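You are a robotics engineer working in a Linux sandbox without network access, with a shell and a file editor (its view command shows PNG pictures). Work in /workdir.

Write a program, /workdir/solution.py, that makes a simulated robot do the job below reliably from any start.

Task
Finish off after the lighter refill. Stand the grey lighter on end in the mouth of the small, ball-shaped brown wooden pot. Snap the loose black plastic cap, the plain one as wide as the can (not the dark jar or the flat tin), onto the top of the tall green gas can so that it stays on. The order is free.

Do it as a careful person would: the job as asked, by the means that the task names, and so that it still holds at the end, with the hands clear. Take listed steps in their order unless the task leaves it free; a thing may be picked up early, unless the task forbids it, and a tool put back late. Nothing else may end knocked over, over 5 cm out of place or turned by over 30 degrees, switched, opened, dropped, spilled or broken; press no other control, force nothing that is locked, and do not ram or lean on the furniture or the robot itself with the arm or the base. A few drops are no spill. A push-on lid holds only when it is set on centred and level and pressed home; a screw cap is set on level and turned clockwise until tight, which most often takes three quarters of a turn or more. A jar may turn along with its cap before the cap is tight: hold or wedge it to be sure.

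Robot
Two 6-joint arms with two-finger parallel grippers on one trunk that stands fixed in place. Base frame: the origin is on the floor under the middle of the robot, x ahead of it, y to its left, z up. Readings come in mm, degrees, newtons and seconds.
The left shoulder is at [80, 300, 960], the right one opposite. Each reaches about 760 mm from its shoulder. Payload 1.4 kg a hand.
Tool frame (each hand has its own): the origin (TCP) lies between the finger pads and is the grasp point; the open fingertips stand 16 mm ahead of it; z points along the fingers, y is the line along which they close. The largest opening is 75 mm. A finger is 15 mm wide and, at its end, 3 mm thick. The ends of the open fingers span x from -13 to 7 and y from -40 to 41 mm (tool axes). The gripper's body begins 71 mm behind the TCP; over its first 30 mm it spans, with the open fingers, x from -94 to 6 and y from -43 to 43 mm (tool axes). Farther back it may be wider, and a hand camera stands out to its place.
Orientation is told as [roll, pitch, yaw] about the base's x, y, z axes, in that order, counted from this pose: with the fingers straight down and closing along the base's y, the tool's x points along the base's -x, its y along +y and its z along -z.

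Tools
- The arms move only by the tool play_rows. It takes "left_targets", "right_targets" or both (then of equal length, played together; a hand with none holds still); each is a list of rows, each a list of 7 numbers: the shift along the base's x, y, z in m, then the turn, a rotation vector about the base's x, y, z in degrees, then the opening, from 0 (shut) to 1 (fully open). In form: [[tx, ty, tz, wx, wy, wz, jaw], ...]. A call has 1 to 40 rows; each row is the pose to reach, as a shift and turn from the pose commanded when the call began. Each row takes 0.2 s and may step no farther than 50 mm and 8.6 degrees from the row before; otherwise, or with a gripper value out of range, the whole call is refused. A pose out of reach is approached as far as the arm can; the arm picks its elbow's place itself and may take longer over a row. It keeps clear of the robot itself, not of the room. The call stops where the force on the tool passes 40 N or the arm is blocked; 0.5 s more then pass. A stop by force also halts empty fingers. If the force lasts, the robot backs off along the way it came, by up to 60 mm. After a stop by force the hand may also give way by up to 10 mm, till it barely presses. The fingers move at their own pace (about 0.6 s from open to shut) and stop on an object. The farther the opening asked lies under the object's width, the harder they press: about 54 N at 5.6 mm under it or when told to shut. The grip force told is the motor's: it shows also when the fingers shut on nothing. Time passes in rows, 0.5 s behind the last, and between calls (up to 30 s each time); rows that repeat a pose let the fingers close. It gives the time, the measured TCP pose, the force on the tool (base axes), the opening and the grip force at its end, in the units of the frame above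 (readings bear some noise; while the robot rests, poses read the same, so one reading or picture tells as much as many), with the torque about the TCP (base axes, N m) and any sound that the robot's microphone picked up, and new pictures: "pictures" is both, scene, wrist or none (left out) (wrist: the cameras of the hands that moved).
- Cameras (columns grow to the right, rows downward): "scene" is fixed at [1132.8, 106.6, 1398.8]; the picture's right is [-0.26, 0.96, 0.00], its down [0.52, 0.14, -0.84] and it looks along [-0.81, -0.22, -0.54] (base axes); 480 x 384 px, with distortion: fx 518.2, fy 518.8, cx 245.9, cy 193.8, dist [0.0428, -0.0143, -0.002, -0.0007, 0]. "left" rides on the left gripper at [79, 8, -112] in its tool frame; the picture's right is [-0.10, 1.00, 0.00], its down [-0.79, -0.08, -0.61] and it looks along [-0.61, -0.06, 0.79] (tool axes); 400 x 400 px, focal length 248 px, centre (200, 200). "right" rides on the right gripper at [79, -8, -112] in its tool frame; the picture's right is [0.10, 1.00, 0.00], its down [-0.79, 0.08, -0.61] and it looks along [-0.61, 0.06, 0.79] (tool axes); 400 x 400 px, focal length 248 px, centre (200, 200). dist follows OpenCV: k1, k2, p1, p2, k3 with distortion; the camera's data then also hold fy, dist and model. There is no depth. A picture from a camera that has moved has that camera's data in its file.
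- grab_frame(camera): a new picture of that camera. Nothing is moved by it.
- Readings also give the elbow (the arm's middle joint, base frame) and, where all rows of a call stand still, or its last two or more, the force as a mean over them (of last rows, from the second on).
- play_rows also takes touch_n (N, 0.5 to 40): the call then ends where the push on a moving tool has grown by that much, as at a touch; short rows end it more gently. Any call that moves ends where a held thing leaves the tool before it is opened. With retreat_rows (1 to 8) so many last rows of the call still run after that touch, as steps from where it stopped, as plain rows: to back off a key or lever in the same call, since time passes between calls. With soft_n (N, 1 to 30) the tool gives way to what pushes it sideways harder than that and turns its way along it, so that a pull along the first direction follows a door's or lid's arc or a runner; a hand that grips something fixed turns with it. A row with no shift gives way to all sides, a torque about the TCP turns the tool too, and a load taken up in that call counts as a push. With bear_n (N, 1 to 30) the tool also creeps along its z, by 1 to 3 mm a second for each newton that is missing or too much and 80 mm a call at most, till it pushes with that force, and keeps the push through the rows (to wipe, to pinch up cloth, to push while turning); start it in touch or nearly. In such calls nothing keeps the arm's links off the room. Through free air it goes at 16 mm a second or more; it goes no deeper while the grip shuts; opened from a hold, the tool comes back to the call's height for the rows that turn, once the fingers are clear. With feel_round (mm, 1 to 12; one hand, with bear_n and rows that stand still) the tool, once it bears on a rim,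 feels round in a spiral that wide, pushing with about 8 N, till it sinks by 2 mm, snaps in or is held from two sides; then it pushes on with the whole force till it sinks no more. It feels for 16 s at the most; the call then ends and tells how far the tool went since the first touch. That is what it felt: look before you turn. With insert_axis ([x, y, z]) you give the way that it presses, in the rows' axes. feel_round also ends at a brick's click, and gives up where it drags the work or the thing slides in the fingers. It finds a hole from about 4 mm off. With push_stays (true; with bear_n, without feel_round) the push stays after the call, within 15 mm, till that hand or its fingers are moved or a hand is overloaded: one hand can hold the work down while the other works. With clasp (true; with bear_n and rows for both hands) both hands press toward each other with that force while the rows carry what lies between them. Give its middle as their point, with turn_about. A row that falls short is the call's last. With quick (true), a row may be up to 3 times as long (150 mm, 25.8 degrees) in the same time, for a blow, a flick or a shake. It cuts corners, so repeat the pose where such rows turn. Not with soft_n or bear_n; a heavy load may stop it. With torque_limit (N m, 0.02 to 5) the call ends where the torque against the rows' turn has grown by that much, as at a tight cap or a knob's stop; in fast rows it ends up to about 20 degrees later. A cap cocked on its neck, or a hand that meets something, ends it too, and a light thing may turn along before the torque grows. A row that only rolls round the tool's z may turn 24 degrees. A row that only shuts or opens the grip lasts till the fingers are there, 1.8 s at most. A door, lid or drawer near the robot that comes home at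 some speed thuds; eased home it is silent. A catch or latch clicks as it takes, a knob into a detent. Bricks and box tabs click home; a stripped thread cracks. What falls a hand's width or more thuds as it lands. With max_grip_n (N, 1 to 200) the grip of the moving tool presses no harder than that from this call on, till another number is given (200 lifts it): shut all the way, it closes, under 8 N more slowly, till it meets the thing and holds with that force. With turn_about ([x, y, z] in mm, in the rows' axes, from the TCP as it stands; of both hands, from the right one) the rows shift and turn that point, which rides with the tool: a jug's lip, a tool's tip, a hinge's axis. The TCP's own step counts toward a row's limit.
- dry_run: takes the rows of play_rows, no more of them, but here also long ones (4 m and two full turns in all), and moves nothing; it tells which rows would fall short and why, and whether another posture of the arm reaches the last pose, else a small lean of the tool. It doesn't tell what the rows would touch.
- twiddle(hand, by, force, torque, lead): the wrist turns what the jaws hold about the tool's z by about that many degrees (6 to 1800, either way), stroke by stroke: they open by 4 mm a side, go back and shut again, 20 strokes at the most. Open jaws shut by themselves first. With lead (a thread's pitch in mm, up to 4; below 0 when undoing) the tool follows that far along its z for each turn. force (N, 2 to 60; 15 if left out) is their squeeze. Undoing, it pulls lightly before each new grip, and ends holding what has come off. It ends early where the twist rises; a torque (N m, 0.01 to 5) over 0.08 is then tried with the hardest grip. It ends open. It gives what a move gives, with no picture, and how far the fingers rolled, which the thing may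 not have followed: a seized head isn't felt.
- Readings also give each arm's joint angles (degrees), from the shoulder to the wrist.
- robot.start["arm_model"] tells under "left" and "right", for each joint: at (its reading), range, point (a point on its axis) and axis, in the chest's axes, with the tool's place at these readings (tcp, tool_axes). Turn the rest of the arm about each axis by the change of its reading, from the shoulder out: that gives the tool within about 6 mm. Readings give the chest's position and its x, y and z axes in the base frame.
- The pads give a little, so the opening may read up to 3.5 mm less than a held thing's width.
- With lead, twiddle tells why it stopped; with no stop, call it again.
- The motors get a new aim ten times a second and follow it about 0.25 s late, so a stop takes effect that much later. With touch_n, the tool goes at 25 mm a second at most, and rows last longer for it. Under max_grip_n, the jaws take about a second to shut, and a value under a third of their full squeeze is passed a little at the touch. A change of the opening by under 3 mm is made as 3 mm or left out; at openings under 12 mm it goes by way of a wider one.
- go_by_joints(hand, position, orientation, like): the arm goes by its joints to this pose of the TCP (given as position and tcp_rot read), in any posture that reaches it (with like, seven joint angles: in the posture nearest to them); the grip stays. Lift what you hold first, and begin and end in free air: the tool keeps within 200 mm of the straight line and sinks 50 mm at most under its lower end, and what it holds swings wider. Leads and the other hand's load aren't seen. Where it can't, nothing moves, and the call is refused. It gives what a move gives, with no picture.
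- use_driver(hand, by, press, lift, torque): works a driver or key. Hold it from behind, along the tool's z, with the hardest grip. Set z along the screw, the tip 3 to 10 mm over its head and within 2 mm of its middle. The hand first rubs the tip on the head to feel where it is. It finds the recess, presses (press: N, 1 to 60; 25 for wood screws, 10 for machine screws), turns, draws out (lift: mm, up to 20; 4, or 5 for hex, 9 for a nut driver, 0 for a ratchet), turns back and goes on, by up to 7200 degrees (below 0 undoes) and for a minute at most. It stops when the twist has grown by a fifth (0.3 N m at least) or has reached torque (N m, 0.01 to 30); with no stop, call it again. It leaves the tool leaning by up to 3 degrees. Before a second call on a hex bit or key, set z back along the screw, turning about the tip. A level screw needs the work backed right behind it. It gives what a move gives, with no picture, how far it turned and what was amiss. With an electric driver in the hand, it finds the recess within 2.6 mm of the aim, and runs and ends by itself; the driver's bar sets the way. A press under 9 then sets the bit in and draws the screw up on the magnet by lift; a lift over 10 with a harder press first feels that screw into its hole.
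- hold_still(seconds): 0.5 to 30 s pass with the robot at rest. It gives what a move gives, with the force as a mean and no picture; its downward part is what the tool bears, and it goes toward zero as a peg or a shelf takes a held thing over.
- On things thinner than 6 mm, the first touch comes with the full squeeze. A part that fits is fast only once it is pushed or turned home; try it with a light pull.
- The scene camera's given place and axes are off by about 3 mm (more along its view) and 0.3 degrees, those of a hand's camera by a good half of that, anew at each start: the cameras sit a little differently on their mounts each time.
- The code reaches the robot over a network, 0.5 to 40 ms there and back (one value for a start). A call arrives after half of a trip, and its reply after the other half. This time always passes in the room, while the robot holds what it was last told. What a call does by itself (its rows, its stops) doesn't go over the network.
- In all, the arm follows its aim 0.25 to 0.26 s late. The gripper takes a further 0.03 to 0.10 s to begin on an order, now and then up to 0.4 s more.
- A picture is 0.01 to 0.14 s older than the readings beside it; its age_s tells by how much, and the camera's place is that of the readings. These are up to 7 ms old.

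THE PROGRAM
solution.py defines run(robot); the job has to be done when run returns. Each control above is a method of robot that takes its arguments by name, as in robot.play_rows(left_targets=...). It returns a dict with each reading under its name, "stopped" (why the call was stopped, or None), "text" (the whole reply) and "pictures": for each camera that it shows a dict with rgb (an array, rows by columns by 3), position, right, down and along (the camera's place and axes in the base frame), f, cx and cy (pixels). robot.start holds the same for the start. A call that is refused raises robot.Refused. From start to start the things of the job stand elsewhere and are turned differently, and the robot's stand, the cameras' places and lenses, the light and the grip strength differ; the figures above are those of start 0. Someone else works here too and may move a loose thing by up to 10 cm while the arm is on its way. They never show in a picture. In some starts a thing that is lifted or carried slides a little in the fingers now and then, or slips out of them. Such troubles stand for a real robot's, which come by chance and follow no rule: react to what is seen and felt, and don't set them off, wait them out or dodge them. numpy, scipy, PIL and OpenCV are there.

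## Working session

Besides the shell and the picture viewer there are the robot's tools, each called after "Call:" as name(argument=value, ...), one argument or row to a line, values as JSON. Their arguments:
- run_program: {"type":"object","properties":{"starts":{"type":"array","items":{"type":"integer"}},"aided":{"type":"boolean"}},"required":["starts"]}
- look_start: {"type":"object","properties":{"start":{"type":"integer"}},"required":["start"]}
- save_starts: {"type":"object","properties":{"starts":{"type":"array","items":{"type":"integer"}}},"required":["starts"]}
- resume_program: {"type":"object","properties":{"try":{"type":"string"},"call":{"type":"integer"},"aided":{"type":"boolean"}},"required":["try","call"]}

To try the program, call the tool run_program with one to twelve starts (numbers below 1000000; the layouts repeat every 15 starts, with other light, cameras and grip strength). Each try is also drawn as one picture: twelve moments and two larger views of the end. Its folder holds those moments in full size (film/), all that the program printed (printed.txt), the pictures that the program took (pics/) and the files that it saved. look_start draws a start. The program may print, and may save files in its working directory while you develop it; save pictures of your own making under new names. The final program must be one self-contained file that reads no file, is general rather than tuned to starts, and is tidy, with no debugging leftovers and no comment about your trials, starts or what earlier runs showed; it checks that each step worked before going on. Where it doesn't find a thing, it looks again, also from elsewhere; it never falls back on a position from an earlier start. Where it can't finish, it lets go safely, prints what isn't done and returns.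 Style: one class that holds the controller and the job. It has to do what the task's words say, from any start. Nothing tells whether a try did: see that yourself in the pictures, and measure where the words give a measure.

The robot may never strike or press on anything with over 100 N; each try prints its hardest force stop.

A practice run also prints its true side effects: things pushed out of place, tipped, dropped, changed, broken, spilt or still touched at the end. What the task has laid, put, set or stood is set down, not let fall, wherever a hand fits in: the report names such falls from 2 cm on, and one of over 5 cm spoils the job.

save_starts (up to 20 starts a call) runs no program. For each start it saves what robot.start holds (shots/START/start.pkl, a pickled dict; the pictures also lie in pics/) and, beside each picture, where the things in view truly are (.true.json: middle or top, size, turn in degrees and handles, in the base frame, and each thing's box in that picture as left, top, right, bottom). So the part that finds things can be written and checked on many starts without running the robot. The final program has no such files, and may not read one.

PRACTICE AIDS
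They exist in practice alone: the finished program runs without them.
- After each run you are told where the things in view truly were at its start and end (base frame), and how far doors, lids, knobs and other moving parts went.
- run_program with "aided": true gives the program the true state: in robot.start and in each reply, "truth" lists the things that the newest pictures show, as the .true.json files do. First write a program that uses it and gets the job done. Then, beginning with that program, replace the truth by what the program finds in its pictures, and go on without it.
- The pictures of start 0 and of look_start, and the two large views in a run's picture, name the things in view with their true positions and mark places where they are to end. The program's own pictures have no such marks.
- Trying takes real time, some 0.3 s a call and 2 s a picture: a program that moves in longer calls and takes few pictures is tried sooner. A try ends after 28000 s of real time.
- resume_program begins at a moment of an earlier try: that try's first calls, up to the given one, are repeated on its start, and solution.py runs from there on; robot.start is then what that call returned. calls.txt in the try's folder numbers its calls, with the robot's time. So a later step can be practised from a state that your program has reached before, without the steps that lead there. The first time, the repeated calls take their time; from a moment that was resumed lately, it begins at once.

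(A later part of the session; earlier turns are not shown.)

```bash
cd /workdir && cat mk.sh && ./mk.sh final && diff solution.py keep/final_040.py && echo same && wc -l solution.py && sed -n 1,330p solution.py
```

```text
#!/bin/sh
cd /workdir
if [ "$1" = final ]; then cat src/*.py > solution.py; else cat src/*.py dev/wrap.py > solution.py; fi
python3 -m py_compile solution.py && (python3 -m pyflakes solution.py 2>/dev/null | grep -v redefinition; true)
same
1297 solution.py
"""Stand the lighter in the wooden pot and snap the cap onto the gas can.

Things are found by fitting the outlines of their known shapes to the pictures. Every fit also
corrects an estimate of how far each hand truly is from its readings, so that the last look before
a grasp or a placing gives the thing's place relative to the fingers. Units: mm, degrees, newtons.
"""
import contextlib
import itertools
from types import SimpleNamespace

import cv2
import numpy as np
from scipy.linalg import block_diag
from scipy.spatial.transform import Rotation

TABLE = 760.0
TABLE_AREA = np.array([[400.0, -460.0], [840.0, 300.0]])
LAMP = np.array([385.0, 340.0])  # the desk lamp stands beyond this corner
UP = np.array([0.0, 0.0, 1.0])
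DOWNWARD = np.diag([-1.0, 1.0, -1.0])
HANDS = ('left', 'right')


# Geometry

def turn(vector):
    return Rotation.from_rotvec(vector, degrees=True).as_matrix()


def turn_between(start, end):
    return Rotation.from_matrix(end @ start.T).as_rotvec(degrees=True)


def attitude(yaw, pitch, lean=0.0):
    """Tool axes with the fingers raised by pitch from straight down towards the heading yaw."""
    return turn([0, 0, yaw]) @ turn([lean, 0, 0]) @ turn([0, -pitch, 0]) @ DOWNWARD


def heading(vector):
    return np.degrees(np.arctan2(vector[1], vector[0]))


def along(yaw):
    return turn([0, 0, yaw])[:, 0]


def compose(outer, inner):
    return outer[0] @ inner[0], outer[0] @ inner[1] + outer[1]


def invert(pose):
    return pose[0].T, -pose[0].T @ pose[1]


def nudge(pose, twist):
    return turn(twist[:3]) @ pose[0], pose[1] + twist[3:]


def twist_between(start, end):
    return np.r_[turn_between(start[0], end[0]), end[1] - start[1]]


def spread(*sigmas):
    return np.diag(np.square(sigmas, dtype=float))


# Shapes. Each has its origin in the middle of its foot and its z along its axis.

def rings(*profile, flat=1.0, boxy=2.0):
    angle = np.linspace(0, 2 * np.pi, 56, endpoint=False)
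    c, s = np.cos(angle), np.sin(angle)
    k = (abs(c) ** boxy + abs(s) ** boxy) ** (-1 / boxy)
    return np.concatenate([np.c_[flat * r * k * c, r * k * s, np.full_like(c, z)] for r, z in profile])


def contour(points, contrast='any', seen='always', bleed=0.3):
    """The hull of the points is an edge; a bright side bleeds over it by some tenths of a pixel."""
    return SimpleNamespace(points=points, contrast=contrast, seen=seen, bleed=bleed)


CONTRASTS = {'any': None, 'dark inside': np.array([0.58, 0.58, 0.58]), 'green outside': np.array([-1.2, 0.9, 0.3])}
OVAL = dict(flat=0.555, boxy=2.33)
CAN_RIM, CAN_TOP, CAP_SEAT, CAP_HEIGHT, CAP_RADIUS = 175.0, 204.0, 181.0, 36.2, 25.9
POT_FLOOR, POT_HEIGHT, POT_RADIUS = 3.5, 49.3, 27.6
LIGHTER_BODY, LIGHTER_LENGTH, LIGHTER_HALF = 69.1, 80.5, 6.9
CAP_PROFILE = [(CAP_RADIUS, 0), (CAP_RADIUS, 34.4), (24.0, CAP_HEIGHT)]
BALL = [(np.sqrt(POT_RADIUS ** 2 - (0.94 * (z - 26.4)) ** 2), z) for z in np.linspace(0, POT_HEIGHT, 13)]
SHAPES = {
    'can': [contour(rings((26.1, 0), (26.2, 177), (16.3, 191)), bleed=0.25),
            contour(rings((26.1, CAN_RIM)), 'green outside', 'near side', 0.0)],
    'cap': [contour(rings(*CAP_PROFILE), 'dark inside', bleed=0.45)],
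    'pot': [contour(rings(*BALL), 'dark inside'),
            contour(rings((17.1, POT_HEIGHT)), 'dark inside', 'from above')],
    'lighter': [contour(rings((12.4, 0), (12.4, LIGHTER_BODY), **OVAL), bleed=0.1),
                contour(rings((12.4, 0), **OVAL), 'dark inside', 'from below', 0.1)],
    'torch': [contour(rings((10.0, 0), (10.0, 115.0)), 'dark inside')],
}
CAPPED_CAN = [contour(rings((26.1, 0), *((r, CAP_SEAT + z) for r, z in CAP_PROFILE)), bleed=0.3), SHAPES['can'][1]]
TONES = {'can': 'green', 'cap': 'dark', 'pot': 'brown', 'lighter': 'grey', 'torch': 'dark'}
FINGERS_SHUT = np.array([[(203, 162), (185, 185), (140, 252), (130, 292), (203, 292)],
                         [(203, 162), (222, 190), (272, 265), (275, 292), (203, 292)]])
FINGERS_OPEN = np.array([[(136, 156), (110, 182), (35, 240), (0, 285), (128, 285)],
                         [(270, 168), (290, 193), (372, 265), (385, 285), (262, 314)]])
FINGERTIP = np.array([(6, 0, 16), (6, 2.65, 16), (-4, -0.1, 16), (6, 11.4, -30), (-44, -1.1, -27)])
MARGIN = 100


# Vision

def make_view(picture, hand=None, opening=0.0):
    """A picture made ready for measuring, with the pixels that the own gripper leaves free."""
    rgb = np.ascontiguousarray(picture['rgb'])
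    focal = np.array([picture['f'], picture.get('fy', picture['f'])])
    centre = np.array([picture['cx'], picture['cy']]) - 0.5
    if 'dist' in picture:
        matrix = np.array([[focal[0], 0, centre[0]], [0, focal[1], centre[1]], [0, 0, 1]])
        rgb = cv2.undistort(rgb, matrix, np.array(picture['dist']))
    hidden = np.zeros(rgb.shape[:2], np.uint8)
    if hand:
        for finger in FINGERS_SHUT + (FINGERS_OPEN - FINGERS_SHUT) * opening / 75:
            cv2.fillPoly(hidden, [finger.astype(np.int32)], 1)
        hidden[275:] = 1
        hidden = cv2.dilate(hidden[:, ::1 if hand == 'right' else -1].copy(), np.ones((15, 15), np.uint8))
    free = np.pad(1.0 - hidden[3:-3, 3:-3], 3).astype(np.float32)
    soft = cv2.GaussianBlur(rgb.astype(np.float32), (0, 0), 0.8) + 4
    light = soft.mean(2) / np.percentile(soft.mean(2), 90)
    red, blue = np.log(soft[..., 0] / soft[..., 1]), np.log(soft[..., 2] / soft[..., 1])
    tones = {'green': red < -0.05, 'dark': (light < 0.5) & ((red > -0.1) | (blue > -0.1)),
             'brown': (light < 0.55) & (red > 0.08),
             'grey': (light > 0.2) & (abs(red - 0.17) < 0.25) & (abs(blue + 0.27) < 0.35)}
    axes = Rotation.from_matrix(np.array([picture['right'], picture['down'], picture['along']]).T).as_matrix()
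    image = cv2.GaussianBlur(np.sqrt(rgb.astype(np.float32) + 8), (0, 0), 0.6)
    return SimpleNamespace(
        shapes=dict(SHAPES), hand=hand, focal=focal, centre=centre, free=free, light=light, maps={},
        tones={name: tone.astype(np.float32) for name, tone in tones.items()},
        image=image, white=2 * np.log(np.percentile(image[:190].mean(2), 90)),
        camera=(axes, np.array(picture['position'], float)))


def project(view, points):
    """Pixels and depths of points."""
    local = (points - view.camera[1]) @ view.camera[0]
    depth = np.maximum(local[..., 2:], 10)
    return local[..., :2] / depth * view.focal + view.centre, depth


def sample(image, pixels):
    grid = pixels.astype(np.float32).reshape(len(pixels), -1, 2)
    return cv2.remap(image, grid, None, cv2.INTER_LINEAR).reshape(pixels.shape[:-1] + image.shape[2:])


def outline(view, shape, pose, most=160):
    """Points along the shape's visible edges, with their outward normals in the picture."""
    axes, origin = pose
    eye = (view.camera[1] - origin) @ axes
    found = []
    for part in shape:
        slope = (eye[2] - part.points[0, 2]) / np.linalg.norm(eye)
        if part.seen == 'from above' and slope < 0.1 or part.seen == 'from below' and slope > -0.1:
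            continue
        pixels, depth = project(view, part.points @ axes.T + origin)
        hull = cv2.convexHull(pixels.astype(np.float32), returnPoints=False)[:, 0]
        after = np.roll(hull, -1)
        side = pixels[after] - pixels[hull]
        length = np.hypot(*side.T) + 1e-9
        ends = np.cumsum(length)
        marks = np.arange(0, ends[-1], max(2.5, ends[-1] / most))
        i = np.searchsorted(ends, marks)
        share = ((ends[i] - marks) / length[i])[:, None]
        first, second = share / depth[hull[i]], (1 - share) / depth[after[i]]
        points = (part.points[hull[i]] * first + part.points[after[i]] * second) / (first + second)
        normals = side[i, ::-1] * [1, -1] / length[i, None]
        keep = (points[:, :2] * (eye - points)[:, :2]).sum(1) > 0 if part.seen == 'near side' else slice(None)
        if len(points[keep]):
            found.append((part, points[keep] @ axes.T + origin, normals[keep]))
    return found


def find_edges(view, part, pixels, normals, reach):
    """Offset to the likeliest edge along each normal, and how clear that edge is."""
    steps = np.arange(-reach - 1, reach + 1.01, 0.5)
    across = np.array([-1, 0, 1])[:, None, None] * (normals[:, ::-1] * [1, -1])
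    profile = sample(view.image, pixels[:, None] + steps[:, None] * normals[:, None] + across[:, :, None]).mean(0)
    change, steps = profile[:, 2:] - profile[:, :-2], steps[2:-2]
    contrast = CONTRASTS[part.contrast]
    strength = np.linalg.norm(change, axis=2) if contrast is None else np.maximum(change @ contrast, 0)
    before, here, behind = strength[:, :-2], strength[:, 1:-1], strength[:, 2:]
    merit = (here > before) * (here >= behind) * here / (here + 1) * np.exp(-0.5 * (steps / reach) ** 2)
    rows, best = np.arange(len(merit)), merit.argmax(1)
    a, b, c = before[rows, best], here[rows, best], behind[rows, best]
    offset = steps[best] + 0.25 * np.clip((a - c) / np.minimum(a - 2 * b + c, -1e-6), -1, 1)
    return offset + part.bleed, b * b / (b * b + 0.25 ** 2) * (merit.max(1) > 0)


def fit_outline(view, shape, pose, prior, covariance):
    """Pull the shape from the pose onto the picture's edges, held by a Gaussian prior on its twist."""
    stiffness = np.linalg.inv(covariance)
    for reach in (5, 4, 3, 2.5, 2, 1.5, 1.5):
        slopes, offsets, clarity, free = [], [], [], []
        for part, points, normals in outline(view, shape, pose):
            pixels, depth = project(view, points)
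            lateral = normals * view.focal / depth
            inward = -(normals * (pixels - view.centre)).sum(1) / depth[:, 0]
            push = np.c_[lateral, inward] @ view.camera[0].T
            slopes.append(np.c_[np.radians(np.cross(points - pose[1], push)), push])
            offset, clear = find_edges(view, part, pixels, normals, reach)
            free.append(sample(view.free, pixels) > 0.99)
            offsets.append(offset)
            clarity.append(clear * free[-1])
        slopes, offsets, clarity, free = map(np.concatenate, (slopes, offsets, clarity, free))
        pull, step = stiffness @ twist_between(pose, prior), np.zeros(6)
        for _ in range(4):
            weight = clarity / (1 + (2.5 * (offsets - slopes @ step) / reach) ** 2) ** 2
            information = slopes.T @ (slopes * weight[:, None]) + stiffness
            step = np.linalg.solve(information, slopes.T @ (weight * offsets) + pull)
        pose = nudge(pose, step)
    twist = twist_between(prior, pose)
    match = (clarity * (abs(offsets - slopes @ step) < 0.9)).sum() / max(free.sum(), 30)
    return SimpleNamespace(pose=pose, twist=twist, covariance=np.linalg.inv(information), match=match,
                           shown=free.mean(), surprise=np.sqrt(twist @ stiffness @ twist))


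def response_maps(view, kind):
    """Padded maps of a tone, or of how well each pixel suits an edge in each of 16 directions."""
    if kind not in view.maps:
        if kind in view.tones:
            maps = view.tones[kind][None]
        else:
            smooth = cv2.GaussianBlur(view.image, (0, 0), 1.0)
            slope = np.stack([cv2.Sobel(smooth, cv2.CV_32F, *order) / 8 for order in ((1, 0), (0, 1))], 2)
            if CONTRASTS[kind] is None:
                strongest = np.square(slope).sum(2, keepdims=True).argmax(3)[..., None]
                slope = np.take_along_axis(slope, strongest, 3)[..., 0] * 1.7
            else:
                slope = slope @ CONTRASTS[kind]
            slope = slope / np.sqrt(np.square(slope).sum(2, keepdims=True) + 0.2 ** 2)
            angle = np.arange(16) * np.pi / 8
            maps = np.tensordot(np.c_[np.cos(angle), np.sin(angle)], slope, (1, 2)).astype(np.float32)
            maps = abs(maps) if CONTRASTS[kind] is None else np.maximum(maps, 0)
            maps = np.square(np.square(maps))
        maps = maps * view.free + 0.3 * (1 - view.free)
        view.maps[kind] = np.pad(maps, ((0, 0), (MARGIN,) * 2, (MARGIN,) * 2), constant_values=0.3)
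    return view.maps[kind]


def slide(view, name, pose, window):
    """The best score of the shape slid about the picture by up to window pixels, and its pose there."""
    parts = outline(view, view.shapes[name], pose, most=36)
    steps = np.arange(-window, window + 1, 2)
    width = view.free.shape[1] + 2 * MARGIN
    shifts = (steps[:, None] * width + steps).ravel()

    def total(kind, layers, pixels):
        maps = response_maps(view, kind)
        column, row = np.clip(pixels.round() + MARGIN, window, np.array(maps.shape[:0:-1]) - window - 1).astype(int).T
        return maps.ravel()[((layers * maps.shape[1] + row) * width + column)[:, None] + shifts].sum(0)

    score = count = 0
    for part, points, normals in parts:
        pixels = project(view, points)[0]
        weight = np.hypot(*np.diff(pixels, axis=0).T).sum() / len(pixels) + 1e-6
        layers = np.round(np.arctan2(normals[:, 1], normals[:, 0]) * 8 / np.pi).astype(int) % 16
        score, count = score + weight * total(part.contrast, layers, pixels), count + weight * len(pixels)
    border = parts[0][1][::2]
    inside = project(view, 0.55 * border + 0.45 * border.mean(0))[0]
    score = score / count * (0.4 + 0.6 * total(TONES[name], 0, inside) / len(inside))
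    row, column = divmod(score.argmax(), len(steps))
    depth = project(view, border.mean(0))[1]
    shift = view.camera[0][:, :2] @ (np.array([steps[column], steps[row]]) / view.focal * depth)
    return score.max(), (pose[0], pose[1] + shift)


def shade(view, image, pose, points):
    """Values of an image at those points of a thing that are in sight."""
    pixels = project(view, points @ pose[0].T + pose[1])[0]
    return sample(image, pixels)[sample(view.free, pixels) > 0.99]


def looks_right(view, name, pose):
    """From 0 to 1, how well the inside of a fitted outline suits the thing."""
    border = (outline(view, view.shapes[name], pose)[0][1] - pose[1]) @ pose[0]
    middle = border.mean(0)
    inside = np.concatenate([middle + k * (border - middle) for k in (0.25, 0.5, 0.75)])
    tone = shade(view, view.tones[TONES[name]], pose, inside)
    return min(tone.mean() / {'can': 0.2, 'cap': 0.55}.get(name, 0.8), 1) if len(tone) >= 10 else 0.0


def end_light(view, pose, height, wall, unseen):
    """The brightness in the middle of a thing's upper end as a share of that on its wall's near side."""
    eye = (view.camera[1] - on_axis(pose, height)) @ pose[0]
    end = shade(view, view.light, pose, rings(*((radius, height) for radius in (4, 8, 11))))
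    side = shade(view, view.light, pose, wall[wall[:, :2] @ eye[:2] > 14 * np.hypot(*eye[:2])])
    seen = eye[2] > 0.37 * np.linalg.norm(eye) and len(end) > 50 and len(side) > 5
    return np.median(end) / np.median(side) if seen else unseen


def mouth_light(view, pose):
    return end_light(view, pose, POT_HEIGHT, rings((25, 36), (23, 41)), 0.0)


def pot_likeness(view, pose):
    """From 0 to 1, how much the mouth looks like an empty hole."""
    return np.interp(mouth_light(view, pose), (0.6, 0.9), (1, 0))


def cap_likeness(view, pose):
    """From 0 to 1, how much the upper end looks closed."""
    return np.interp(end_light(view, pose, CAP_HEIGHT, rings((25, 14), (25, 22)), 1.0), (0.6, 0.9), (0, 1))


def shoulder_hidden(view, pose):
    """Whether something colourless covers the can's brass shoulder."""
    eye, shoulder = (view.camera[1] - pose[1]) @ pose[0], rings((21, 185), (19, 188), (17, 190))
    colour = shade(view, view.image, pose, shoulder[shoulder[:, :2] @ eye[:2] > 0])
    return len(colour) >= 20 and np.median(colour[:, 0] / colour[:, 2]) < 1.21


def end_for_end(pose):
    """The lighter's pose with its body in the same place and its head at the other end."""
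    return pose[0] * [1, -1, -1], on_axis(pose, LIGHTER_BODY)


def lighter_likeness(view, pose):
    """From 0 to 1, how well a face shows a plain grey body with a label, a distinct foot and a head
    with a black lever beside a bright shield."""
    zs, ys = np.arange(-9, 80, 2.0), np.linspace(-10, 10, 11)
    top = np.sign((view.camera[1] - pose[1]) @ pose[0][:, 0])
    face = np.stack([np.full((len(zs), len(ys)), 4 * top), *np.meshgrid(ys, zs)], 2)
    pixels = project(view, face @ pose[0].T + pose[1])[0]
    if sample(view.free, pixels).min() < 0.99:
```

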